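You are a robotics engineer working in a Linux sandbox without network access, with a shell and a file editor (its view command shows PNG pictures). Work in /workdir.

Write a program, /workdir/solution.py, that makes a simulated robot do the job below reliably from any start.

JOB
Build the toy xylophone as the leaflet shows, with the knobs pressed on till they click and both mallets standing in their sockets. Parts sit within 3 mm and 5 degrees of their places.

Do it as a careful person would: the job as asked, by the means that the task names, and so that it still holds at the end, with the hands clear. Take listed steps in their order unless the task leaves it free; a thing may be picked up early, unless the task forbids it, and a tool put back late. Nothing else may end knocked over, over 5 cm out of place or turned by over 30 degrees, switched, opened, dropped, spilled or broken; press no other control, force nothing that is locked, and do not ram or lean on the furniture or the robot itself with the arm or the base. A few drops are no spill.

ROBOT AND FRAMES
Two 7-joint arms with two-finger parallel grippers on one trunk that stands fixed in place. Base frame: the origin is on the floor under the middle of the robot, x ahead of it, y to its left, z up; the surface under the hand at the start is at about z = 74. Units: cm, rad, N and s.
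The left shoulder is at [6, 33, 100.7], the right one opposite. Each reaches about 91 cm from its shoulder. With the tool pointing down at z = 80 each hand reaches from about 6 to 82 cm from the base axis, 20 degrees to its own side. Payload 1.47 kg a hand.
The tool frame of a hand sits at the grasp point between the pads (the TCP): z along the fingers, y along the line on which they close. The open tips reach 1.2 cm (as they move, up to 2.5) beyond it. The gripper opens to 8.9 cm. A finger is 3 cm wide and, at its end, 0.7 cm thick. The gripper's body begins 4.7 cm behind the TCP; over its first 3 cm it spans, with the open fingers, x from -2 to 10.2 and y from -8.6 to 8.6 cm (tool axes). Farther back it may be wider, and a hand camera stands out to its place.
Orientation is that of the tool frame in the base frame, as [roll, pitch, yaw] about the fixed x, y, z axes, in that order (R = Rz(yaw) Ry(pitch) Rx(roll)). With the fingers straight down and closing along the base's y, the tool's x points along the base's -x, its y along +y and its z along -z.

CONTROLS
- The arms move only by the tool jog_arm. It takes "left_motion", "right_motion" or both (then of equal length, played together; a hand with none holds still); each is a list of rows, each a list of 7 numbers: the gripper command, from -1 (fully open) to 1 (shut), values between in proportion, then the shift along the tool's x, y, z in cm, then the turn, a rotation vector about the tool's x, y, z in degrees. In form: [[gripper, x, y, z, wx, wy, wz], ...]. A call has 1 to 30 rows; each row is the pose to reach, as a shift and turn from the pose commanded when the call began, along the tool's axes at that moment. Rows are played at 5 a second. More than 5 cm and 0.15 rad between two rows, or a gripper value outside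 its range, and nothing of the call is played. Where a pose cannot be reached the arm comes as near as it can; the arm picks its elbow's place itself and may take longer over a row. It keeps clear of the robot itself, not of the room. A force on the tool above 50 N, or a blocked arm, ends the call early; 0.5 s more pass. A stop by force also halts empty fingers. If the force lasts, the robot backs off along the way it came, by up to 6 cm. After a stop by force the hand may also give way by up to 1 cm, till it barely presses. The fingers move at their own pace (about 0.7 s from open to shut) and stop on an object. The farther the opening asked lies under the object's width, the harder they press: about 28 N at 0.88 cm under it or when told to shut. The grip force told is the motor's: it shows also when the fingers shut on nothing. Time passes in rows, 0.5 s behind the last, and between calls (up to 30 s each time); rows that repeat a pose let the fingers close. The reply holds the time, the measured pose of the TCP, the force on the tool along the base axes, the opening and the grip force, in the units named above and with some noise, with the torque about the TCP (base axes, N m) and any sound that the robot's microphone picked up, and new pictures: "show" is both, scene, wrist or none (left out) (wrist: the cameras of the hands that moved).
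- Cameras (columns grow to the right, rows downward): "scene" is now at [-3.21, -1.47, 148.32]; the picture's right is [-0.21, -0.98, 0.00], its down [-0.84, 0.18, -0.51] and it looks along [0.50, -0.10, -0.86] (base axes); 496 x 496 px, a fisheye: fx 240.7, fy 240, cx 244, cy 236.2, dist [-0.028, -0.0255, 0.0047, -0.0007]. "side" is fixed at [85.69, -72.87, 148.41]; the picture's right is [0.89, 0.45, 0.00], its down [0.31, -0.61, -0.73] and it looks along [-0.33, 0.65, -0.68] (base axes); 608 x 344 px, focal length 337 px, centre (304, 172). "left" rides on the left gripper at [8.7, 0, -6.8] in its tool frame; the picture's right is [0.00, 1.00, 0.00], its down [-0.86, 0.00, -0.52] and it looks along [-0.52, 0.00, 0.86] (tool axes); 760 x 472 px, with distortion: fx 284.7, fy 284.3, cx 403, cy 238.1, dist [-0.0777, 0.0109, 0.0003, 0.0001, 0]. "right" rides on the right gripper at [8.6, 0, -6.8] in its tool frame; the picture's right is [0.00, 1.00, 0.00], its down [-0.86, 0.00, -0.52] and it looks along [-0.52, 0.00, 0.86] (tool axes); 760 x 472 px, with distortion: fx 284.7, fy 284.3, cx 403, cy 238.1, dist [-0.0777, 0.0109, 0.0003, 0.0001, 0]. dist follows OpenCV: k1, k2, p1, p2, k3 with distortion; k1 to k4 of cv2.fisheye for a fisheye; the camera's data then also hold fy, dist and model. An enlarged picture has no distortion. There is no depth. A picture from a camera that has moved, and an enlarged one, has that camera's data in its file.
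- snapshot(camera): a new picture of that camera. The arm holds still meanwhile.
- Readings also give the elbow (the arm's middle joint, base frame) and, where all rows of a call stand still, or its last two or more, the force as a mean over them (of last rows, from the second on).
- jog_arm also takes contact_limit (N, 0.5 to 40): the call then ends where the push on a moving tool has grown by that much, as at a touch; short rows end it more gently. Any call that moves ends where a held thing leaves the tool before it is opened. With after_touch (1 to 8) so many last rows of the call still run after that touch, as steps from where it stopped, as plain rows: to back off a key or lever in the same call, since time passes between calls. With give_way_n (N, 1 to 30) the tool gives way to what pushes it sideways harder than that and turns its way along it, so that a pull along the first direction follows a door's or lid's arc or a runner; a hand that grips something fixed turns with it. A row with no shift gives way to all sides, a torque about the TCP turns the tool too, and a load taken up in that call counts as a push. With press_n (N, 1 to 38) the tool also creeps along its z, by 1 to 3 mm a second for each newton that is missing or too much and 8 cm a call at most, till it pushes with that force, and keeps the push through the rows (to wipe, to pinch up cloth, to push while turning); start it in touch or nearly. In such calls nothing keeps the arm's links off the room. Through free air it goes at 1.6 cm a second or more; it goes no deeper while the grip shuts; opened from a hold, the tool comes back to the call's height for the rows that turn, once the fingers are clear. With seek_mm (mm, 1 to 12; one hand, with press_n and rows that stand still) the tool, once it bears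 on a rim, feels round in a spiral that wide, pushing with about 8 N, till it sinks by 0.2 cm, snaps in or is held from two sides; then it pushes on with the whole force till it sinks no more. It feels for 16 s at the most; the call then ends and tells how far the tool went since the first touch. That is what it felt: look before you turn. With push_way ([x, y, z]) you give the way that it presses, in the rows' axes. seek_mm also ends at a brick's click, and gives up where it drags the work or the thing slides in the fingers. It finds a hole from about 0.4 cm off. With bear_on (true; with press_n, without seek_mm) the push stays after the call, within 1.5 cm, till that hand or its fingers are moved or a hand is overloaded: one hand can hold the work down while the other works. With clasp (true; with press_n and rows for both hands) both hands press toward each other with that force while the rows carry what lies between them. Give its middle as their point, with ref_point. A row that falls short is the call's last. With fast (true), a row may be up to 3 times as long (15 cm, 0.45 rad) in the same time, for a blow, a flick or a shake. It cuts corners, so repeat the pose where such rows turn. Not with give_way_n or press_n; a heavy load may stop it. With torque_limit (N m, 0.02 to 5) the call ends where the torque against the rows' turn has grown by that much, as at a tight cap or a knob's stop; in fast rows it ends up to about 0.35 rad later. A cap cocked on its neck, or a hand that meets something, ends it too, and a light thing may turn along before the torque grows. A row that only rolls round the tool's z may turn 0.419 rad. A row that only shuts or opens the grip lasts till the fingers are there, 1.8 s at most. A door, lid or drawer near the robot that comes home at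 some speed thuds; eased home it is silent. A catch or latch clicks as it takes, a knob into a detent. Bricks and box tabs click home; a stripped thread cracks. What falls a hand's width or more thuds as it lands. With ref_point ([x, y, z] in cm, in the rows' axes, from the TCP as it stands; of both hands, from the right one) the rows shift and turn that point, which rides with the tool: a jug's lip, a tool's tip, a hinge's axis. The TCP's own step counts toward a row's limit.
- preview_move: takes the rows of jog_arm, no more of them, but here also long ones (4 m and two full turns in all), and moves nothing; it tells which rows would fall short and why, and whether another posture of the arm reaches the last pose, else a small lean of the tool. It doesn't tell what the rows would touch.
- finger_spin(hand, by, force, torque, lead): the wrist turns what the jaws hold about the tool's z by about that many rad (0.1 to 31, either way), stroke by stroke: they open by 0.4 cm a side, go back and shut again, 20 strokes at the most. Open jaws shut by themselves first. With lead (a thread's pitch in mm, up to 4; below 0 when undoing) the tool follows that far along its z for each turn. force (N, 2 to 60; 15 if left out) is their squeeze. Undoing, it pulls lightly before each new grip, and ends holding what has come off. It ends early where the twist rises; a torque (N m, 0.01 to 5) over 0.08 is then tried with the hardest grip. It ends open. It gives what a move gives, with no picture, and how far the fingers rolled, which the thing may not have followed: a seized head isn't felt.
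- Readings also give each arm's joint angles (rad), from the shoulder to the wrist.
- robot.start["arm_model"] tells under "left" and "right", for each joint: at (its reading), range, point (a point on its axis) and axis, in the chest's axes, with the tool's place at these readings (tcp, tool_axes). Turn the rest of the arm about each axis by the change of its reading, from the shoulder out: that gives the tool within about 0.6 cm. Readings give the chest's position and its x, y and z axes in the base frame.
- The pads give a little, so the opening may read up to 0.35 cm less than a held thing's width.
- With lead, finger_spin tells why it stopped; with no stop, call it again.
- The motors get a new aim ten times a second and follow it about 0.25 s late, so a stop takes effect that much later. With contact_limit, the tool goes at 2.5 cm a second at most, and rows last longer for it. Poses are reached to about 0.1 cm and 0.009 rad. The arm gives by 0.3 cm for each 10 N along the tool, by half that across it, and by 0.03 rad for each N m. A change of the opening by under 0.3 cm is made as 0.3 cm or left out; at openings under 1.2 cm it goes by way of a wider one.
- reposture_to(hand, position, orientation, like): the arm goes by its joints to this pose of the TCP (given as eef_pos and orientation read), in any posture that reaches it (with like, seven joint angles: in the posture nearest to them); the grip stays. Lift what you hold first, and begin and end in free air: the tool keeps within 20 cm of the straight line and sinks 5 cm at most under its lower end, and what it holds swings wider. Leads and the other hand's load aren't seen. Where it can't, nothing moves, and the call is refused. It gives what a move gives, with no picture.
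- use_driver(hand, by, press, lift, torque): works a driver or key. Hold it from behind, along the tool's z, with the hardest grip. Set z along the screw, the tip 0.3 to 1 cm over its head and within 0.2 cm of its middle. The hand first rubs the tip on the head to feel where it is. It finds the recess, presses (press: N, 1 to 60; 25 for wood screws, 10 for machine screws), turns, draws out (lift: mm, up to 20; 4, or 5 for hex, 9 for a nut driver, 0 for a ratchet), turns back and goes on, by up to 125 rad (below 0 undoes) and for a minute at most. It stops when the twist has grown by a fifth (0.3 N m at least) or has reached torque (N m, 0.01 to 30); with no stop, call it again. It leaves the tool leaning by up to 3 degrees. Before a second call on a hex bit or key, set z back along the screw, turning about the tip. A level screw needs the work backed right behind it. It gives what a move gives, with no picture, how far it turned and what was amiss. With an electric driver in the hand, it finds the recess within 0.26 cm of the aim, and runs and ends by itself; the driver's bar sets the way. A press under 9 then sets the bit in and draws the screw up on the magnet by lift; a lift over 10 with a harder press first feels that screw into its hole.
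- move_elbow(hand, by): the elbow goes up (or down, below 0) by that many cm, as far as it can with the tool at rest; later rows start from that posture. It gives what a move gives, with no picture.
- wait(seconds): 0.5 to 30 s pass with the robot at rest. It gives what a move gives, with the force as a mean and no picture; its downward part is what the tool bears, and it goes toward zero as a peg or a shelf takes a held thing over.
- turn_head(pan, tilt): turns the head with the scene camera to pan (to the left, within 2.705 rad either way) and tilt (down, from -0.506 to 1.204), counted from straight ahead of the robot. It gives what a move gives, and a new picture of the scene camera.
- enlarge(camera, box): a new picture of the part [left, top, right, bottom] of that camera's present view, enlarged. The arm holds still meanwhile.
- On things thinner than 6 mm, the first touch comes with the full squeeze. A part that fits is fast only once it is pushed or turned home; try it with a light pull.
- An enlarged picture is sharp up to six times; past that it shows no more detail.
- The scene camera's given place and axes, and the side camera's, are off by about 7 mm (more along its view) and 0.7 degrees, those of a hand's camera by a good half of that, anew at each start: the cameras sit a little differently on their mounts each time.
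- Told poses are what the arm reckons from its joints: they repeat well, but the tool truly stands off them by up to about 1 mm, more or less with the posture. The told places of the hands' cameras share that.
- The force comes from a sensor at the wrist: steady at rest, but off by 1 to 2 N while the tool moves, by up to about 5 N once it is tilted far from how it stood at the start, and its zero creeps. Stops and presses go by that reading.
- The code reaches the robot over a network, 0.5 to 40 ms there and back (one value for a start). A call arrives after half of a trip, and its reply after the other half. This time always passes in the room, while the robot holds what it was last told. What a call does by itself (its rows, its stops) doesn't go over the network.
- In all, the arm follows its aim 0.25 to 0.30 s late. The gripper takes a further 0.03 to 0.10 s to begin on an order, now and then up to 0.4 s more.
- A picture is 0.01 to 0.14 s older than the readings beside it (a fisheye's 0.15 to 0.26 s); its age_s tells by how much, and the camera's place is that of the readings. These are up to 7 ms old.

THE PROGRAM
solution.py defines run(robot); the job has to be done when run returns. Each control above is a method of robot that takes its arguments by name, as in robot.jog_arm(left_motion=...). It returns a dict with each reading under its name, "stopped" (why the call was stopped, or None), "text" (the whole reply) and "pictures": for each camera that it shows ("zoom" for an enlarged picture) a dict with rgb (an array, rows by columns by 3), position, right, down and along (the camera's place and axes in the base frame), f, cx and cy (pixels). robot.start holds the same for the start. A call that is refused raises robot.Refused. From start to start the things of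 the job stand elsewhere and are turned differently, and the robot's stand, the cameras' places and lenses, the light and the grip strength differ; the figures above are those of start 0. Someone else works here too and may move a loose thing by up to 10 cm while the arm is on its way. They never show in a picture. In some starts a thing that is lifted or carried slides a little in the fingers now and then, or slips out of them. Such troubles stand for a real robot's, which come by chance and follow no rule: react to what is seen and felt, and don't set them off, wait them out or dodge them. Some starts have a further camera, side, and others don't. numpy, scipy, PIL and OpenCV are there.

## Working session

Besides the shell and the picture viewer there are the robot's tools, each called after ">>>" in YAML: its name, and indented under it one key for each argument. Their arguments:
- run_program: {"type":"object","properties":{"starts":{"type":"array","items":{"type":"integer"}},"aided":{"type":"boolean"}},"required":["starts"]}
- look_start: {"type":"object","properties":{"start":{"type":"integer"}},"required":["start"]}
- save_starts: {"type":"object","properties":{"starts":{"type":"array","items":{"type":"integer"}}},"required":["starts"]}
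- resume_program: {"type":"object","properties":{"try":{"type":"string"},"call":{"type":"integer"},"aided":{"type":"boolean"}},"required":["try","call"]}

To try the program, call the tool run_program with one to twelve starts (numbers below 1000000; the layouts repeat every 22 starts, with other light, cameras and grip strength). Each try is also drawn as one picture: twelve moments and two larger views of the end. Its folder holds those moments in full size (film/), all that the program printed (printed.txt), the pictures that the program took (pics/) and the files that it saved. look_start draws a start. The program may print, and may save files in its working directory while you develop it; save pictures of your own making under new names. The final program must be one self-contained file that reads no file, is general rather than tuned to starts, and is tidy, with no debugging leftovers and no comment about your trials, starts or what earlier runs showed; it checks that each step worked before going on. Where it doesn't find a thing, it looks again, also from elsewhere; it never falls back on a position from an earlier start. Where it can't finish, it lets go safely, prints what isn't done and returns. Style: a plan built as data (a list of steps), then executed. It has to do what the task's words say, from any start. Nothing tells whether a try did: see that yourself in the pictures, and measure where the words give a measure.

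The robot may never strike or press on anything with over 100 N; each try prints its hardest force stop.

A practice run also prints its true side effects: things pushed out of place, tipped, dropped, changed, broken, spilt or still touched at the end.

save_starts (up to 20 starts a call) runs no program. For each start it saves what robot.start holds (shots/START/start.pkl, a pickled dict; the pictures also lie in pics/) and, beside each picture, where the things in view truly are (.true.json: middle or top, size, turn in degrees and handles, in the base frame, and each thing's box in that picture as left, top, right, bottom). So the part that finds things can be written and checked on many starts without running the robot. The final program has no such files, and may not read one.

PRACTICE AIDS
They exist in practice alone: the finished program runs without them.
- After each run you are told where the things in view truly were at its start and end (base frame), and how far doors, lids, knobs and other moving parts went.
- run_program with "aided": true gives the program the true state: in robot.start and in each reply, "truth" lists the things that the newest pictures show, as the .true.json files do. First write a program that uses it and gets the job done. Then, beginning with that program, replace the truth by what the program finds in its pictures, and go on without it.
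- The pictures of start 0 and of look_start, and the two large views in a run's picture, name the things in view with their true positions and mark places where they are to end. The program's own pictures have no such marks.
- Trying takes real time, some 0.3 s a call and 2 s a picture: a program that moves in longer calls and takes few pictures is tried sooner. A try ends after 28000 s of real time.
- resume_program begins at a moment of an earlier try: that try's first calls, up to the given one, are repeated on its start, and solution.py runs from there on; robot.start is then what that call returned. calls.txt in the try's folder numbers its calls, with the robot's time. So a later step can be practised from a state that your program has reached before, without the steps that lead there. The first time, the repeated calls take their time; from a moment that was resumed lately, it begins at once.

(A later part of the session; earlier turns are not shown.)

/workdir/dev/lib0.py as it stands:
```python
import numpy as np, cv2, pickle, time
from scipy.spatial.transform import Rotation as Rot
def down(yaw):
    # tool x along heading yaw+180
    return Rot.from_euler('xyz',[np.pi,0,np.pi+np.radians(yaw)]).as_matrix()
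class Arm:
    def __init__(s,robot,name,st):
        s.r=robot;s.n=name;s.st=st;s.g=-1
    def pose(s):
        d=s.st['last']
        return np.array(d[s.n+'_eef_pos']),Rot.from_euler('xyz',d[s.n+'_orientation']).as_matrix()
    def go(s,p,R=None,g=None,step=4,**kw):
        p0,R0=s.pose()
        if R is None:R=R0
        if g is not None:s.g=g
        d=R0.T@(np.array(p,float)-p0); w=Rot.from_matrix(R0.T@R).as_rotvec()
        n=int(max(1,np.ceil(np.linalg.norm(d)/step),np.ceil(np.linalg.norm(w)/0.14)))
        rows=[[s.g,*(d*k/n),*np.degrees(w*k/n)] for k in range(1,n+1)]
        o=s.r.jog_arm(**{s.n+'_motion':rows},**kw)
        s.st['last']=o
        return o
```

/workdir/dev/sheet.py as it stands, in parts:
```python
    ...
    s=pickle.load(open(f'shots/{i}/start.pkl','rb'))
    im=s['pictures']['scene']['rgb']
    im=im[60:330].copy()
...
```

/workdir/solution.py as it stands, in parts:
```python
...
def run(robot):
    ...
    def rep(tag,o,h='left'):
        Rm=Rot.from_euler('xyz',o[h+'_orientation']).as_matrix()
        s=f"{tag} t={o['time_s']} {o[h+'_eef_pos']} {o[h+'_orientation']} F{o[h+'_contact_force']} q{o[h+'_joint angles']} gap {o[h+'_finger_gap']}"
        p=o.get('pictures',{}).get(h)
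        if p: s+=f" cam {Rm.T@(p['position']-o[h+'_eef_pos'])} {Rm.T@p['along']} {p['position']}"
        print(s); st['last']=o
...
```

```bash
cd /workdir; cat dev/lib0.py > solution.py; cat >> solution.py <<'E'
def run(robot):
    st={'last':robot.start}
    L=Arm(robot,'left',st);R=Arm(robot,'right',st)
    log=[]
    rng=np.random.default_rng(0)
    R.go([40,-40,105],down(0))
    pc,Rc=L.pose()
    def go(p,Rm,extra=1):
        nonlocal pc,Rc
        d=Rc.T@(np.array(p,float)-pc); w=Rot.from_matrix(Rc.T@Rm).as_rotvec()
        n=int(max(1,np.ceil(np.linalg.norm(d)/4),np.ceil(np.linalg.norm(w)/0.14)))
        rows=[[1,*(d*k/n),*np.degrees(w*k/n)] for k in range(1,n+1)]
        rows+=[rows[-1]]*extra
        o=robot.jog_arm(left_motion=rows,show='wrist')
        pc,Rc=np.array(p,float),Rm
        log.append((pc,Rc,o))
    c=np.array([63,6,92.])
    go(c,down(0),3)
    for k in range(14):
        go(c+rng.uniform(-5,5,3)*[1,1.5,0.7],down(rng.uniform(-25,25))@Rot.from_rotvec(rng.uniform(-.15,.15,3)).as_matrix(),3)
    for k in range(14):
        go(c+rng.uniform(-.7,.7,3),down(0)@Rot.from_rotvec(rng.uniform(-.01,.01,3)).as_matrix(),3)
    for k in range(12):
        go(c+[0.03*k,0.02*k,0],down(0),3)
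    pickle.dump(log,open('log.pkl','wb'))
E
```

```text
(no output)
```

>>> run_program:
  starts: [0]

```text
start 0: the program ran to its end; ended at 66 s after 42 calls; force stops 0; side effects: none; picture: runs/005_start0/film.png
truly, at the start (base frame, cm): xylophone base middle [45.3, -2.7, 77.2], turned -156.0 degrees; brown rail middle [69.1, 14.4, 75.5], turned -94.0 degrees; brown rail middle [70.7, -19.7, 75.5], turned -91.0 degrees; red bar middle [40.5, 18.9, 74.5], turned -86.0 degrees; orange bar middle [56.5, -35.4, 74.5], turned -89.0 degrees; yellow bar middle [87.5, 26.6, 74.5], turned -29.0 degrees; green bar middle [54.7, 41.5, 74.5], turned 65.0 degrees; teal bar middle [52.0, -45.2, 74.5], turned -59.0 degrees; blue bar middle [60.0, -24.8, 74.5], turned -84.0 degrees; purple bar middle [59.4, 30.1, 74.5], turned 141.0 degrees; pink bar middle [49.4, -30.7, 74.5], turned -86.0 degrees; white keeper strip middle [74.4, 13.1, 74.5], turned -89.0 degrees; white keeper strip middle [75.8, -19.0, 74.5], turned -93.0 degrees; mallet middle [67.4, -39.3, 82.0], turned 97.0 degrees; mallet middle [72.9, -38.7, 82.0], turned 97.0 degrees; black knob middle [59.9, 18.0, 74.8], turned 140.0 degrees
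truly, at the end (base frame, cm): xylophone base middle [45.3, -2.7, 77.2], turned -156.0 degrees; brown rail middle [69.1, 14.4, 75.5], turned -94.0 degrees; brown rail middle [70.7, -19.7, 75.5], turned -91.0 degrees; red bar middle [40.5, 18.9, 74.5], turned -86.0 degrees; orange bar middle [56.5, -35.4, 74.5], turned -89.0 degrees; yellow bar middle [87.5, 26.6, 74.5], turned -29.0 degrees; green bar middle [54.7, 41.5, 74.5], turned 65.0 degrees; teal bar middle [52.0, -45.2, 74.5], turned -59.0 degrees; blue bar middle [60.0, -24.8, 74.5], turned -84.0 degrees; purple bar middle [59.4, 30.1, 74.5], turned 141.0 degrees; pink bar middle [49.4, -30.7, 74.5], turned -86.0 degrees; white keeper strip middle [74.4, 13.1, 74.5], turned -89.0 degrees; white keeper strip middle [75.8, -19.0, 74.5], turned -93.0 degrees; mallet middle [67.4, -39.3, 82.0], turned 97.0 degrees; mallet middle [72.9, -38.7, 82.0], turned 97.0 degrees; black knob middle [59.9, 18.0, 74.8], turned 140.0 degrees
```

```bash
cd /workdir; cat > dev/ba1.py <<'E'
import pickle,numpy as np,cv2,sys
from scipy.spatial.transform import Rotation as Rot
from scipy.optimize import least_squares
from scipy.sparse import lil_matrix
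np.set_printoptions(precision=3,suppress=True,linewidth=200)
log=pickle.load(open('runs/005_start0/log.pkl','rb'))
def campose(p):
    M=np.array([p['right'],p['down'],p['along']]).T
    U,_,V=np.linalg.svd(M); return np.array(p['position']),U@V
def proj(p,C,M,X):
    Y=(X-C)@M; x=Y[...,0]/Y[...,2]; y=Y[...,1]/Y[...,2]
    k1,k2,p1,p2,k3=p['dist']; r=x*x+y*y; s=1+k1*r+k2*r*r
    return np.stack([p['f']*(x*s+2*p1*x*y+p2*(r+2*x*x))+p['cx'],p['fy']*(y*s+p1*(r+2*y*y)+2*p2*x*y)+p['cy']],-1)
res=0.06
gx,gy=np.meshgrid(np.arange(48,82,res),np.arange(-18,32,res))
G=np.stack([gx,gy,gx*0+75],-1)
P=[l[2]['pictures']['left'] for l in log]
O=[];V=[]
for p in P:
    C,M=campose(p);uv=proj(p,C,M,G).astype(np.float32)
    O.append(cv2.cvtColor(cv2.remap(p['rgb'],uv[...,0],uv[...,1],cv2.INTER_CUBIC),cv2.COLOR_RGB2GRAY))
    m=np.ones((472,760),np.uint8);m[270:,280:530]=0;m[400:]=0;m[:6]=0;m[:,:6]=0;m[:,-6:]=0
    V.append(cv2.erode(cv2.remap(m,uv[...,0],uv[...,1],cv2.INTER_NEAREST),np.ones((25,25))))
cv2.imwrite('dev/a.png',np.hstack([O[0]*(V[0]>0),O[3]*(V[3]>0)]))
pts=cv2.goodFeaturesToTrack(O[0],300,0.01,10,mask=V[0],blockSize=7)
obs=[]
for i,o in enumerate(O):
    q,st,e=cv2.calcOpticalFlowPyrLK(O[0],o,pts,None,winSize=(17,17),maxLevel=2)
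    b,st2,_=cv2.calcOpticalFlowPyrLK(o,O[0],q,None,winSize=(17,17),maxLevel=2)
    C,M=campose(P[i])
    for j in range(len(pts)):
        u,v=q[j,0]
        if st[j] and st2[j] and np.linalg.norm(b[j]-pts[j])<0.3 and 0<u<o.shape[1]-1 and 0<v<o.shape[0]-1 and V[i][int(v),int(u)] and e[j]<12:
            obs.append((i,j,*proj(P[i],C,M,np.array([48+u*res,-18+v*res,75]))))
obs=np.array(obs);I=obs[:,0].astype(int);J=obs[:,1].astype(int);print(len(pts),len(obs),np.bincount(I))
X0=np.c_[48+pts[:,0,0]*res,-18+pts[:,0,1]*res,np.full(len(pts),75.)]
CM=[campose(p) for p in P];C0=np.array([c[0] for c in CM]);M0=np.array([c[1] for c in CM]);n=len(P)
def poses(x):
    he=x[:6];d=x[6:6+6*n].reshape(n,6)
    C=C0+M0@he[:3]+d[:,:3];M=Rot.from_rotvec(d[:,3:]).as_matrix()@M0@Rot.from_rotvec(he[3:]).as_matrix()
    return C,M,d
def f(x):
    C,M,d=poses(x);X=X0+x[6+6*n:].reshape(-1,3)
    Y=np.einsum('ni,nij->nj',X[J]-C[I],M[I])
    r=proj(P[0],np.zeros(3),np.eye(3),Y)-obs[:,2:]
    return np.r_[r.ravel()/0.2,(d/([.1]*3+[.003]*3)).ravel(),x[6+6*n:]/10]
N=6+6*n+3*len(pts);S=lil_matrix((2*len(obs)+N-6,N))
for k,(i,j) in enumerate(zip(I,J)):
    for c in (slice(0,6),slice(6+6*i,12+6*i),slice(6+6*n+3*j,9+6*n+3*j)): S[2*k:2*k+2,c]=1
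for k in range(N-6):S[2*len(obs)+k,6+k]=1
from scipy.optimize._numdiff import approx_derivative,group_columns
import scipy.sparse as sp
S=S.tocsr();grp=group_columns(S)
x=np.zeros(N)
for it in range(25):
    r=f(x);Jm=approx_derivative(f,x,method='2-point',abs_step=1e-6,sparsity=(S,grp))
    e=np.linalg.norm(r[:2*len(obs)].reshape(-1,2),axis=1);w=np.ones(len(r));w[:2*len(obs)]=np.repeat(1/(1+(e/max(1.,8-it))**2),2)
    H=(Jm.T@sp.diags(w)@Jm).toarray();x-=np.linalg.solve(H+1e-9*np.eye(N),Jm.T@(w*r))
print('med px',np.median(e)*.2,'he',x[:3],np.degrees(x[3:6]))
C,M,d=poses(x)
Mn=None
for i,l in enumerate(log):
    o=l[2];Re=Rot.from_euler('xyz',o['left_orientation']).as_matrix();pe=np.array(o['left_eef_pos'])
    if Mn is None: Mn=Re.T@M0[i];cn=Re.T@(C0[i]-pe)
    # told-camera-derived tool pose
    Rc=M0[i]@Mn.T;pc=C0[i]-Rc@cn
    Rt=Rot.from_rotvec(d[i,3:]).as_matrix()@Rc; pt=C0[i]+d[i,:3]-Rt@cn
    rv=lambda A,B:np.degrees(Rot.from_matrix(A@B.T).as_rotvec())
    print(i,'cam-true',np.round(pc-pt,2),np.round(rv(Rc,Rt),2),'eef-true',np.round(pe-pt,2),np.round(rv(Re,Rt),2),'cmd-true',np.round(l[0]-pt,2),np.round(rv(l[1],Rt),2))
E
python3 dev/ba1.py
```

```text
142 2870 [142  35  23  62  37  65  55  12  39  51  78   3  45  31  36  71  88  40 103  70  71  93  62 102 101  61  86  97 101  58  89  93  61 100  82 107 101  67  62 101  89]
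med px 0.15984644257880737 he [ 0.37  -0.02  -0.555] [-0.059 -0.131 -0.115]
0 cam-true [0.02 0.02 0.02] [-0.    0.05 -0.  ] eef-true [0.02 0.02 0.02] [-0.    0.05 -0.  ] cmd-true [0.04 0.01 0.09] [-0.09 -0.12  0.03]
1 cam-true [-0.01  0.03  0.02] [-0.1  -0.07  0.01] eef-true [-0.04 -0.01  0.04] [-0.1  -0.07  0.09] cmd-true [0.02 0.02 0.02] [-0.24 -0.12 -0.03]
2 cam-true [ 0. -0.  0.] [-0.02 -0.07 -0.02] eef-true [-0.05  0.03  0.01] [-0.07 -0.09 -0.  ] cmd-true [ 0.03 -0.06  0.09] [-0.06  0.04 -0.01]
3 cam-true [0.01 0.   0.05] [-0.05  0.04 -0.02] eef-true [-0.01  0.04  0.06] [-0.12  0.11  0.1 ] cmd-true [0.07 0.03 0.07] [0.05 0.06 0.12]
4 cam-true [-0.02 -0.01 -0.01] [ 0.01 -0.06  0.01] eef-true [-0.06 -0.   -0.01] [-0.   -0.06  0.08] cmd-true [-0.08  0.02  0.01] [-0.13  0.12  0.08]
5 cam-true [ 0.02 -0.    0.04] [-0.03  0.01 -0.  ] eef-true [-0.03 -0.    0.01] [-0.01  0.09  0.05] cmd-true [ 0.01  0.02 -0.01] [ 0.01 -0.1  -0.03]
6 cam-true [-0.01  0.01 -0.  ] [-0.02  0.04 -0.04] eef-true [-0.03  0.05  0.02] [-0.03 -0.01  0.03] cmd-true [-0.03 -0.02 -0.01] [-0.08  0.05 -0.08]
7 cam-true [0.   0.   0.01] [ 0.06  0.07 -0.03] eef-true [-0.02  0.02  0.03] [-0.01  0.02  0.05] cmd-true [-0.01  0.01  0.05] [ 0.2  -0.08  0.  ]
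8 cam-true [-0.02  0.01  0.01] [ 0.05 -0.14  0.03] eef-true [-0.07  0.04  0.  ] [-0.03 -0.18  0.13] cmd-true [0.01 0.07 0.03] [ 0.08 -0.25  0.27]
9 cam-true [ 0.   -0.01 -0.03] [ 0.06  0.09 -0.  ] eef-true [-0.02  0.   -0.03] [0.07 0.08 0.04] cmd-true [ 0.    0.04 -0.06] [-0.11  0.19 -0.01]
10 cam-true [-0.01  0.01 -0.  ] [-0.05  0.02 -0.04] eef-true [-0.03  0.03  0.02] [0.01 0.07 0.06] cmd-true [-0.02  0.01  0.02] [ 0.02 -0.19 -0.16]
11 cam-true [ 0.    0.   -0.03] [-0.02 -0.01  0.09] eef-true [-0.04  0.03 -0.02] [-0.1   0.03  0.07] cmd-true [ 0.02  0.02 -0.04] [-0.03  0.16  0.07]
12 cam-true [0.   0.03 0.01] [ 0.01 -0.05  0.03] eef-true [-0.01  0.04 -0.01] [-0.   -0.04  0.1 ] cmd-true [-0.03  0.    0.03] [ 0.13 -0.15 -0.04]
13 cam-true [-0.   -0.01 -0.03] [ 0.   -0.06  0.02] eef-true [-0.06  0.   -0.04] [-0.06 -0.08  0.05] cmd-true [-0.02 -0.   -0.06] [ 0.15 -0.1  -0.07]
14 cam-true [-0.   -0.01  0.04] [-0.05 -0.03 -0.04] eef-true [-0.04  0.01  0.05] [-0.04 -0.03 -0.03] cmd-true [0.01 0.02 0.06] [ 0.01 -0.04  0.13]
15 cam-true [-0.   -0.02 -0.03] [ 0.02 -0.05  0.03] eef-true [-0.04  0.   -0.02] [ 0.   -0.02  0.07] cmd-true [-0.02 -0.02  0.03] [ 0.05 -0.08  0.07]
16 cam-true [-0.01 -0.   -0.02] [ 0.03 -0.01 -0.01] eef-true [-0.02 -0.02 -0.02] [ 0.06 -0.01  0.05] cmd-true [-0.05 -0.02  0.02] [-0.05 -0.02  0.28]
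17 cam-true [-0.02 -0.01 -0.02] [ 0.01 -0.06 -0.01] eef-true [-0.05  0.   -0.01] [ 0.06 -0.02  0.09] cmd-true [-0.08  0.   -0.02] [ 0.29 -0.12 -0.02]
18 cam-true [0.03 0.01 0.02] [-0.01  0.04 -0.01] eef-true [-0.    0.03  0.  ] [-0.02  0.07  0.08] cmd-true [0.05 0.05 0.05] [-0.19  0.07  0.07]
19 cam-true [-0.01  0.   -0.  ] [ 0.02 -0.02 -0.  ] eef-true [-0.03  0.02 -0.03] [ 0.05 -0.01  0.09] cmd-true [0.04 0.04 0.01] [0.03 0.04 0.31]
20 cam-true [0.02 0.   0.  ] [0.   0.03 0.02] eef-true [-0.04  0.    0.02] [0.05 0.04 0.1 ] cmd-true [-0.02  0.01  0.01] [-0.33 -0.01 -0.06]
21 cam-true [-0.02 -0.    0.  ] [ 0.    0.04 -0.01] eef-true [-0.04  0.03  0.  ] [-0.01  0.05  0.08] cmd-true [-0.02 -0.01  0.02] [0.05 0.06 0.14]
22 cam-true [-0.01 -0.02 -0.02] [ 0.04 -0.01  0.  ] eef-true [-0.03 -0.03 -0.02] [ 0.04 -0.04  0.13] cmd-true [-0.04 -0.01 -0.05] [ 0.24 -0.03  0.03]
23 cam-true [ 0.  0. -0.] [-0.01  0.05  0.02] eef-true [-0.03  0.01  0.01] [0.03 0.02 0.1 ] cmd-true [-0.01  0.03 -0.  ] [ 0.03 -0.02  0.16]
24 cam-true [0.01 0.01 0.01] [ 0.    0.05 -0.  ] eef-true [-0.01 -0.   -0.  ] [-0.02  0.08  0.1 ] cmd-true [-0.03  0.01  0.02] [-0.05  0.08 -0.08]
25 cam-true [-0.   -0.01 -0.01] [ 0.02 -0.03 -0.01] eef-true [-0.04  0.   -0.  ] [ 0.04 -0.03  0.12] cmd-true [ 0.05 -0.   -0.03] [-0.09  0.08 -0.05]
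26 cam-true [ 0.01  0.01 -0.02] [0.   0.01 0.01] eef-true [-0.02 -0.   -0.02] [-0.01  0.02  0.08] cmd-true [-0.05  0.02 -0.04] [-0.22 -0.06 -0.02]
27 cam-true [0.01 0.01 0.01] [-0.    0.04 -0.01] eef-true [-0.01  0.01 -0.  ] [-0.    0.05  0.1 ] cmd-true [0.03 0.01 0.03] [0.04 0.09 0.12]
28 cam-true [0.03 0.01 0.02] [0.01 0.07 0.01] eef-true [-0.01 -0.02 -0.  ] [-0.03  0.09  0.07] cmd-true [ 0.02  0.02 -0.02] [-0.11 -0.01  0.27]
29 cam-true [-0.01 -0.   -0.01] [ 0.04 -0.06  0.02] eef-true [-0.06  0.   -0.05] [0.05 0.05 0.09] cmd-true [-0.03  0.02 -0.05] [ 0.31 -0.07 -0.  ]
30 cam-true [-0.    0.01  0.  ] [ 0.02 -0.02  0.01] eef-true [-0.05  0.02 -0.04] [0.03 0.09 0.08] cmd-true [ 0.01  0.06 -0.05] [ 0.29 -0.02 -0.01]
31 cam-true [-0.01 -0.01 -0.01] [-0.   -0.02 -0.  ] eef-true [-0.03  0.01 -0.01] [ 0.03 -0.03  0.08] cmd-true [ 0.01 -0.02 -0.06] [ 0.29 -0.03 -0.01]
32 cam-true [-0.   -0.03 -0.01] [ 0.03 -0.01  0.01] eef-true [-0.03  0.   -0.02] [ 0.05 -0.03  0.1 ] cmd-true [-0.03  0.   -0.04] [ 0.31 -0.03  0.01]
33 cam-true [ 0.01 -0.01  0.  ] [ 0.    0.01 -0.01] eef-true [-0.02  0.03 -0.01] [0.02 0.1  0.07] cmd-true [ 0.    0.04 -0.03] [ 0.28 -0.01 -0.02]
34 cam-true [ 0.01 -0.01  0.02] [-0.03  0.07 -0.02] eef-true [-0.02  0.03  0.  ] [-0.01  0.16  0.07] cmd-true [ 0.04  0.07 -0.02] [ 0.25  0.04 -0.02]
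35 cam-true [-0. -0.  0.] [-0.02  0.05 -0.01] eef-true [-0.01  0.02 -0.01] [0.01 0.13 0.06] cmd-true [-0.05  0.01 -0.02] [ 0.27  0.02 -0.03]
36 cam-true [ 0.   -0.    0.01] [-0.02  0.06 -0.02] eef-true [-0.01  0.02 -0.01] [0.   0.15 0.06] cmd-true [-0.02  0.03 -0.02] [ 0.27  0.03 -0.03]
37 cam-true [-0.01 -0.02 -0.  ] [0.03 0.   0.  ] eef-true [-0.02 -0.   -0.03] [0.05 0.09 0.08] cmd-true [ 0.    0.03 -0.04] [ 0.31 -0.03 -0.01]
38 cam-true [-0.02 -0.01 -0.01] [ 0.02 -0.03  0.  ] eef-true [-0.03  0.   -0.03] [0.04 0.06 0.08] cmd-true [ 0.02  0.05 -0.04] [ 0.3  -0.05 -0.01]
39 cam-true [-0.    0.01 -0.01] [-0.02  0.02 -0.02] eef-true [-0.01  0.02 -0.01] [-0.    0.12  0.06] cmd-true [-0.05  0.01 -0.02] [ 0.26  0.   -0.03]
40 cam-true [-0.01 -0.   -0.02] [ 0.   -0.02 -0.01] eef-true [-0.02  0.01 -0.01] [0.02 0.08 0.07] cmd-true [-0.03  0.02 -0.03] [ 0.28 -0.03 -0.02]
```

```bash
cd /workdir; cat dev/lib0.py > solution.py; cat >> solution.py <<'E'
def campose(p):
    M=np.array([p['right'],p['down'],p['along']]).T
    U,_,V=np.linalg.svd(M); return np.array(p['position']),U@V
def proj(p,X):
    C,M=campose(p)
    Y=(X-C)@M; x=Y[...,0]/Y[...,2]; y=Y[...,1]/Y[...,2]
    k1,k2,p1,p2,k3=p['dist']; r=x*x+y*y; s=1+k1*r+k2*r*r
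    return np.stack([p['f']*(x*s+2*p1*x*y+p2*(r+2*x*x))+p['cx'],p['fy']*(y*s+p1*(r+2*y*y)+2*p2*x*y)+p['cy']],-1)
def run(robot):
    st={'last':robot.start}
    L=Arm(robot,'left',st);R=Arm(robot,'right',st)
    log=[]
    R.go([40,-50,105],down(0))
    def view(tag,A,X,yaw,el,dist,zooms):
        # camera looks at X from elevation el (deg from vertical), heading yaw
        Rm=down(yaw)@Rot.from_euler('y',31-el,degrees=True).as_matrix()
        al=Rm@np.array([-.517,0,.856])
        p=np.array(X)-al*dist-Rm@np.array([8.65,0,-6.75])
        print(tag,p)
        A.go(p,Rm); st['last']=robot.wait(seconds=0.5)
        o=robot.snapshot(camera=A.n);pic=o['pictures'][A.n];log.append((tag,A.n,pic))
        for Z,w in zooms:
            u,v=proj(pic,np.array(Z,float))
            b=[u-w,v-w*.62,u+w,v+w*.62]
            b=[int(max(0,b[0])),int(max(0,b[1])),int(min(759,b[2])),int(min(471,b[3]))]
            o=robot.enlarge(camera=A.n,box=b);log.append((tag+'z',A.n,o['pictures']['zoom']))
    a=np.radians(-156);ex=np.array([np.cos(a),np.sin(a),0]);B=np.array([45.3,-2.7,76])
    for yaw,el in((0,10),(60,30),(120,45),(180,10)):
        view('base',L,B,yaw,el,26,[(B+ex*13,95),(B-ex*14,95)])
    for yaw,el in((180,60),(90,60),(0,50)):
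        view('sock',L,B+ex*13,yaw,el,23,[(B+ex*13+[0,0,1],70)])
    L.go([55,10,95],down(0))
    for yaw,el in((0,55),(0,15),(70,30),(-20,35)):
        view('rail',L,[69,14,75.5],yaw,el,22,[([69.5,2.5,75.5],70),([71,27,75.5],70),([59.9,18,75],64)])
    for yaw,el in((0,5),(90,30),(180,30)):
        view('bar',L,[40.5,18.9,75],yaw,el,16,[([36.3,18.6,75],64),([40.5,18.9,75],160)])
    L.go([45,25,100],down(0))
    for yaw,el in((0,60),(-50,60),(0,30)):
        view('mallet',R,[70,-39,82],yaw,el,32,[([70,-39,78],70),([70,-39,88],70)])
    pickle.dump(log,open('log.pkl','wb'))
E
```

```text
(no output)
```

>>> run_program:
  starts: [0]

```text
start 0: the program ran to its end; ended at 68 s after 89 calls; force stops 0; side effects: none; picture: runs/006_start0/film.png
truly, at the start (base frame, cm): xylophone base middle [45.3, -2.7, 77.2], turned -156.0 degrees; brown rail middle [69.1, 14.4, 75.5], turned -94.0 degrees; brown rail middle [70.7, -19.7, 75.5], turned -91.0 degrees; red bar middle [40.5, 18.9, 74.5], turned -86.0 degrees; orange bar middle [56.5, -35.4, 74.5], turned -89.0 degrees; yellow bar middle [87.5, 26.6, 74.5], turned -29.0 degrees; green bar middle [54.7, 41.5, 74.5], turned 65.0 degrees; teal bar middle [52.0, -45.2, 74.5], turned -59.0 degrees; blue bar middle [60.0, -24.8, 74.5], turned -84.0 degrees; purple bar middle [59.4, 30.1, 74.5], turned 141.0 degrees; pink bar middle [49.4, -30.7, 74.5], turned -86.0 degrees; white keeper strip middle [74.4, 13.1, 74.5], turned -89.0 degrees; white keeper strip middle [75.8, -19.0, 74.5], turned -93.0 degrees; mallet middle [67.4, -39.3, 82.0], turned 97.0 degrees; mallet middle [72.9, -38.7, 82.0], turned 97.0 degrees; black knob middle [59.9, 18.0, 74.8], turned 140.0 degrees
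truly, at the end (base frame, cm): xylophone base middle [45.3, -2.7, 77.2], turned -156.0 degrees; brown rail middle [69.1, 14.4, 75.5], turned -94.0 degrees; brown rail middle [70.7, -19.7, 75.5], turned -91.0 degrees; red bar middle [40.5, 18.9, 74.5], turned -86.0 degrees; orange bar middle [56.5, -35.4, 74.5], turned -89.0 degrees; yellow bar middle [87.5, 26.6, 74.5], turned -29.0 degrees; green bar middle [54.7, 41.5, 74.5], turned 65.0 degrees; teal bar middle [52.0, -45.2, 74.5], turned -59.0 degrees; blue bar middle [60.0, -24.8, 74.5], turned -84.0 degrees; purple bar middle [59.4, 30.1, 74.5], turned 141.0 degrees; pink bar middle [49.4, -30.7, 74.5], turned -86.0 degrees; white keeper strip middle [74.4, 13.1, 74.5], turned -89.0 degrees; white keeper strip middle [75.8, -19.0, 74.5], turned -93.0 degrees; mallet middle [67.4, -39.3, 82.0], turned 97.0 degrees; mallet middle [72.9, -38.7, 82.0], turned 97.0 degrees; mallet holder middle [70.1, -39.0, 76.0], turned -84.0 degrees
base [46.38313602 -2.7        92.19339731]
base [43.03967343 -6.61500046 91.58727029]
base [49.50044902 -9.97539111 89.88611581]
base [44.21686398 -2.7        92.19339731]
sock [42.53101839 -7.98757636 85.74456179]
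sock [ 33.42390905 -17.0946857   85.74456179]
sock [26.14728256 -7.98757636 87.17795294]
rail [61.59731005 14.         85.4295056 ]
rail [69.71177367 14.         87.86479997]
rail [68.14059739 11.63881072 87.62770021]
rail [65.65454186 15.21764718 87.36255222]
bar [43.88467014 18.9        81.07731915]
bar [40.5        19.39916684 81.93834508]
bar [40.00083316 18.9        81.93834508]
mallet [ 53.08831185 -39.          96.22681285]
mallet [ 59.1293764  -26.04489527  96.22681285]
mallet [ 62.46745487 -39.         102.77662542]
```

```bash
cd /workdir; cat > dev/mont.py <<'E'
import numpy as np,cv2
def mont(ims,cols=3,path='/workdir/dev/a.png',w=500,labels=None):
    out=[]
    for k,im in enumerate(ims):
        h=int(w*472/760);s=min(w/im.shape[1],h/im.shape[0])
        r=cv2.resize(im,None,fx=s,fy=s,interpolation=cv2.INTER_AREA if s<1 else cv2.INTER_CUBIC);c=np.zeros((h,w,3),np.uint8);c[:min(h,r.shape[0]),:min(w,r.shape[1])]=r[:h,:w]
        if labels: cv2.putText(c,str(labels[k]),(3,16),0,.55,(255,255,0),2)
        out.append(c)
    while len(out)%cols: out.append(out[0]*0)
    cv2.imwrite(path,np.vstack([np.hstack(out[i:i+cols]) for i in range(0,len(out),cols)])[:,:,::-1])
E
python3 - <<'E'
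import pickle,sys
sys.path.insert(0,'dev')
from mont import mont
log=pickle.load(open('runs/006_start0/log.pkl','rb'))
print([(i,l[0]) for i,l in enumerate(log)])
ids=[1,2,13,15,17,19,20,21,23,24,25,28]
mont([log[i][2]['rgb'] for i in ids],labels=ids)
ids=[34,35,36,39,43,44,45,47,48,49,50,51]
mont([log[i][2]['rgb'] for i in ids],labels=ids,path='dev/b.png')
E
```

```text
[(0, 'base'), (1, 'basez'), (2, 'basez'), (3, 'base'), (4, 'basez'), (5, 'basez'), (6, 'base'), (7, 'basez'), (8, 'basez'), (9, 'base'), (10, 'basez'), (11, 'basez'), (12, 'sock'), (13, 'sockz'), (14, 'sock'), (15, 'sockz'), (16, 'sock'), (17, 'sockz'), (18, 'rail'), (19, 'railz'), (20, 'railz'), (21, 'railz'), (22, 'rail'), (23, 'railz'), (24, 'railz'), (25, 'railz'), (26, 'rail'), (27, 'railz'), (28, 'railz'), (29, 'railz'), (30, 'rail'), (31, 'railz'), (32, 'railz'), (33, 'railz'), (34, 'bar'), (35, 'barz'), (36, 'barz'), (37, 'bar'), (38, 'barz'), (39, 'barz'), (40, 'bar'), (41, 'barz'), (42, 'barz'), (43, 'mallet'), (44, 'malletz'), (45, 'malletz'), (46, 'mallet'), (47, 'malletz'), (48, 'malletz'), (49, 'mallet'), (50, 'malletz'), (51, 'malletz')]
```

View /workdir/dev/a.png

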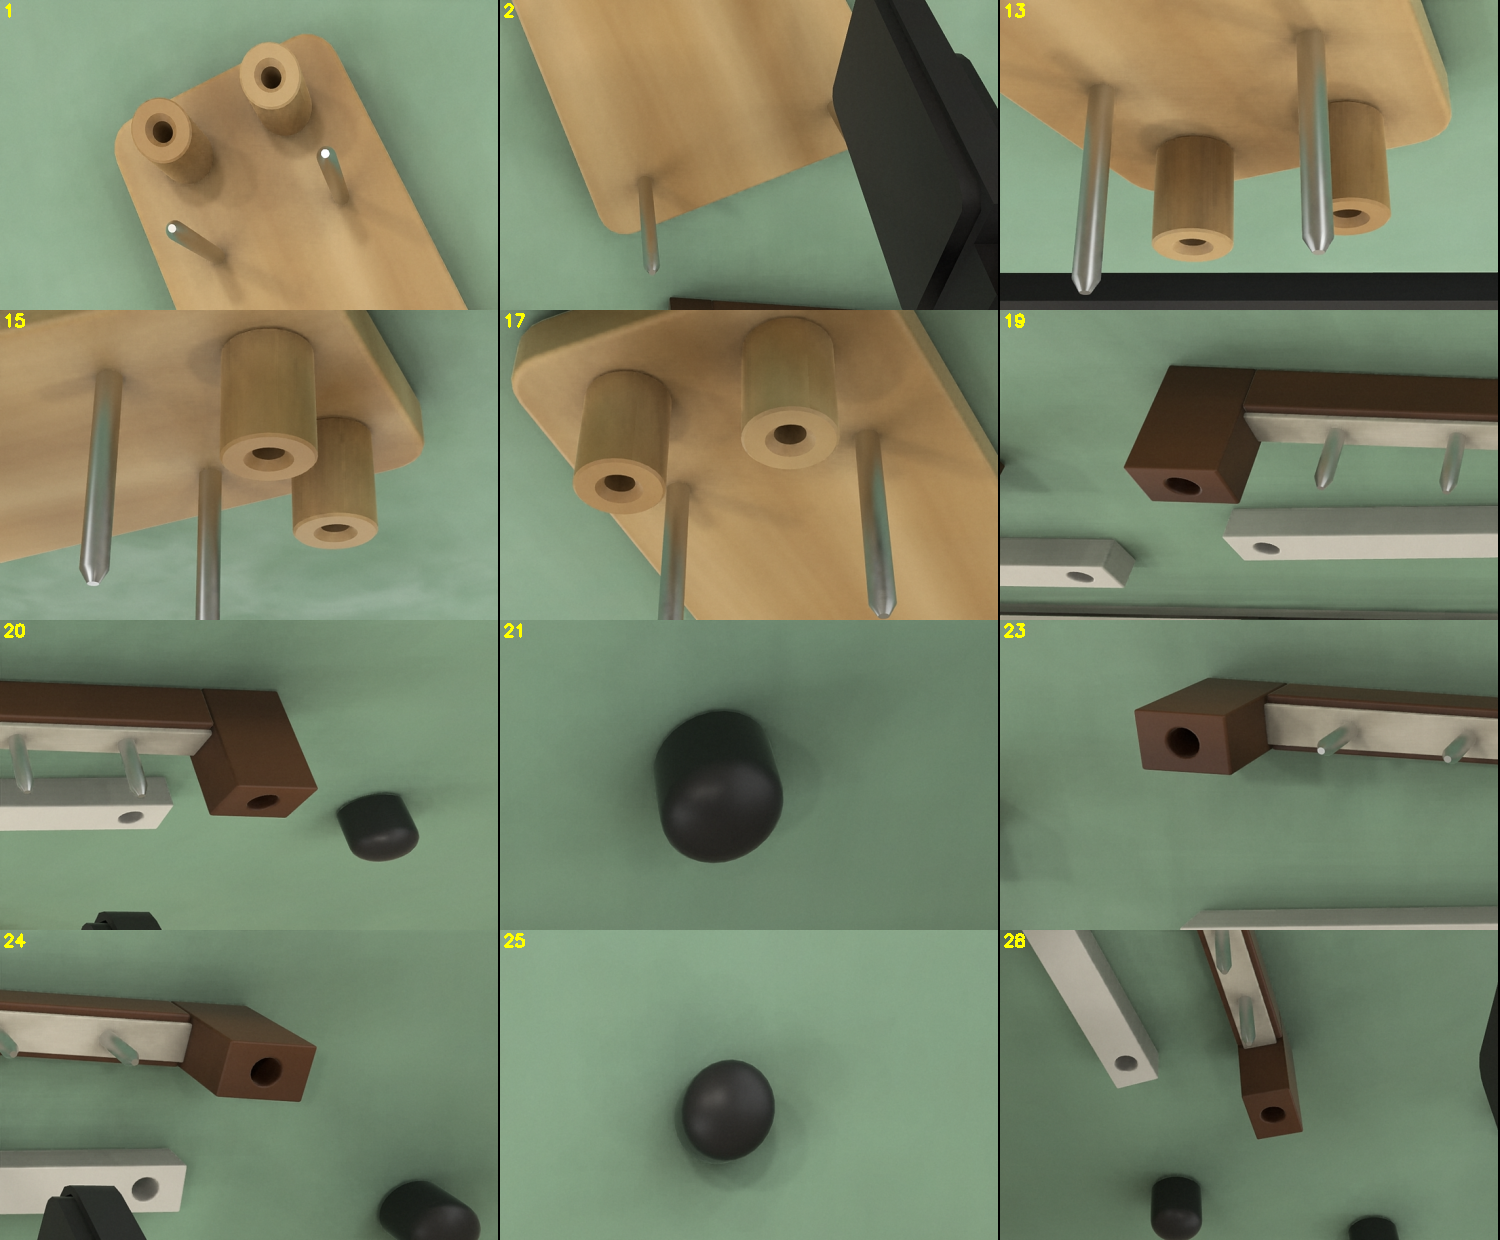

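View /workdir/dev/b.png

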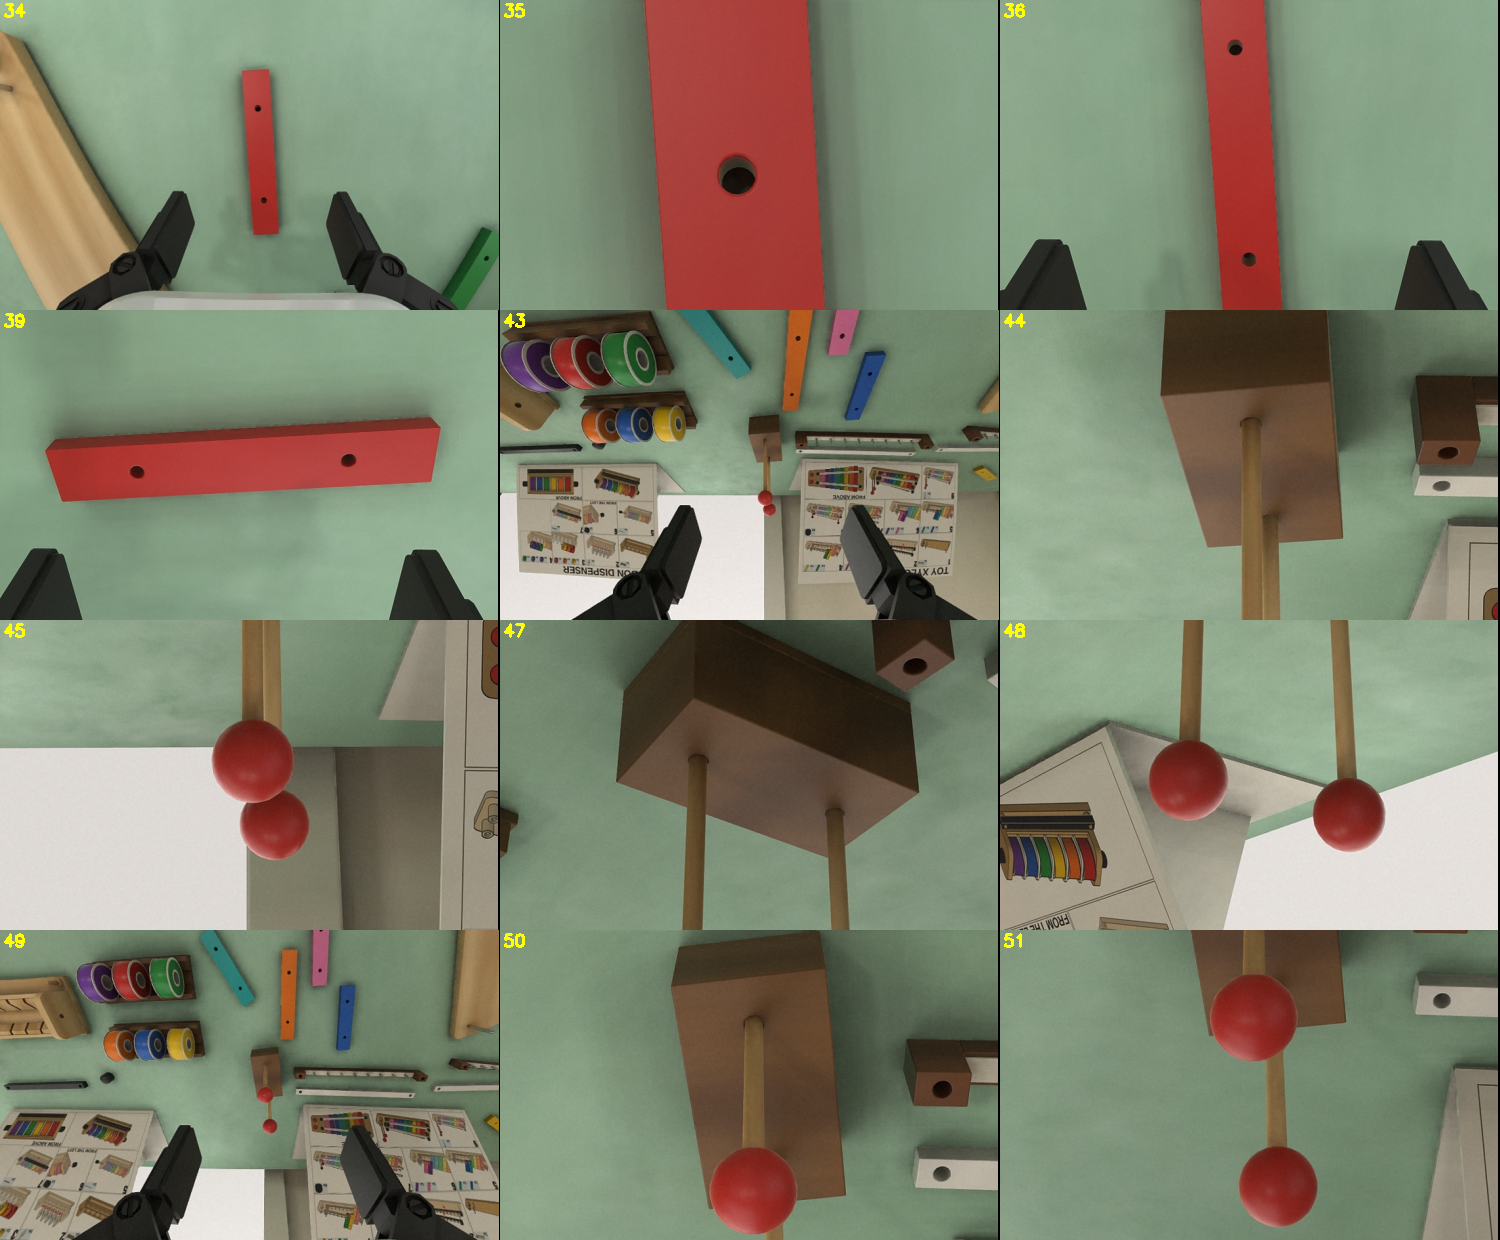

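```bash
mkdir -p /workdir/src; cd /workdir
cat > dev/ortho0.py <<'E'
import pickle,numpy as np,cv2,sys
from scipy.spatial.transform import Rotation as Rot
log=pickle.load(open('runs/006_start0/log.pkl','rb'))
def campose(p):
    M=np.array([p['right'],p['down'],p['along']]).T
    U,_,V=np.linalg.svd(M);M=U@V
    return np.array(p['position'])+M@[0.37,-0.02,-0.555],M@Rot.from_rotvec(np.radians([-0.059,-0.131,-0.115])).as_matrix()
def proj(p,X):
    C,M=campose(p)
    Y=(X-C)@M; x=Y[...,0]/Y[...,2]; y=Y[...,1]/Y[...,2]
    k1,k2,p1,p2,k3=p.get('dist',[0]*5); r=x*x+y*y; s=1+k1*r+k2*r*r
    return np.stack([p['f']*(x*s+2*p1*x*y+p2*(r+2*x*x))+p['cx'],p.get('fy',p['f'])*(y*s+p1*(r+2*y*y)+2*p2*x*y)+p['cy']],-1)
out=[]
def ort(i,c,yaw,z,hx,hy):
    res=0.025
    gx,gy=np.meshgrid(np.arange(-hx,hx,res),np.arange(-hy,hy,res));a=np.radians(yaw)
    G=np.stack([c[0]+gx*np.cos(a)-gy*np.sin(a),c[1]+gx*np.sin(a)+gy*np.cos(a),gx*0+z],-1)
    uv=proj(log[i][2],G).astype(np.float32);o=cv2.remap(log[i][2]['rgb'],uv[...,0],uv[...,1],cv2.INTER_CUBIC)
    o[::40,::4]=255;o[::4,::40]=255;o[int(hy*40),:]=(0,0,255);o[:,int(hx*40)]=(0,0,255)
    return o
cv2.imwrite('dev/a.png',np.vstack([ort(9,(45.3,-2.7),-156,75.2,18,8),ort(22,(69.1,14.4),-94,75.2,18,3),ort(22,(69.1,14.4),-94,76.9,18,3)])[:,:,::-1])
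E
python3 dev/ortho0.py
```

```text
(no output)
```

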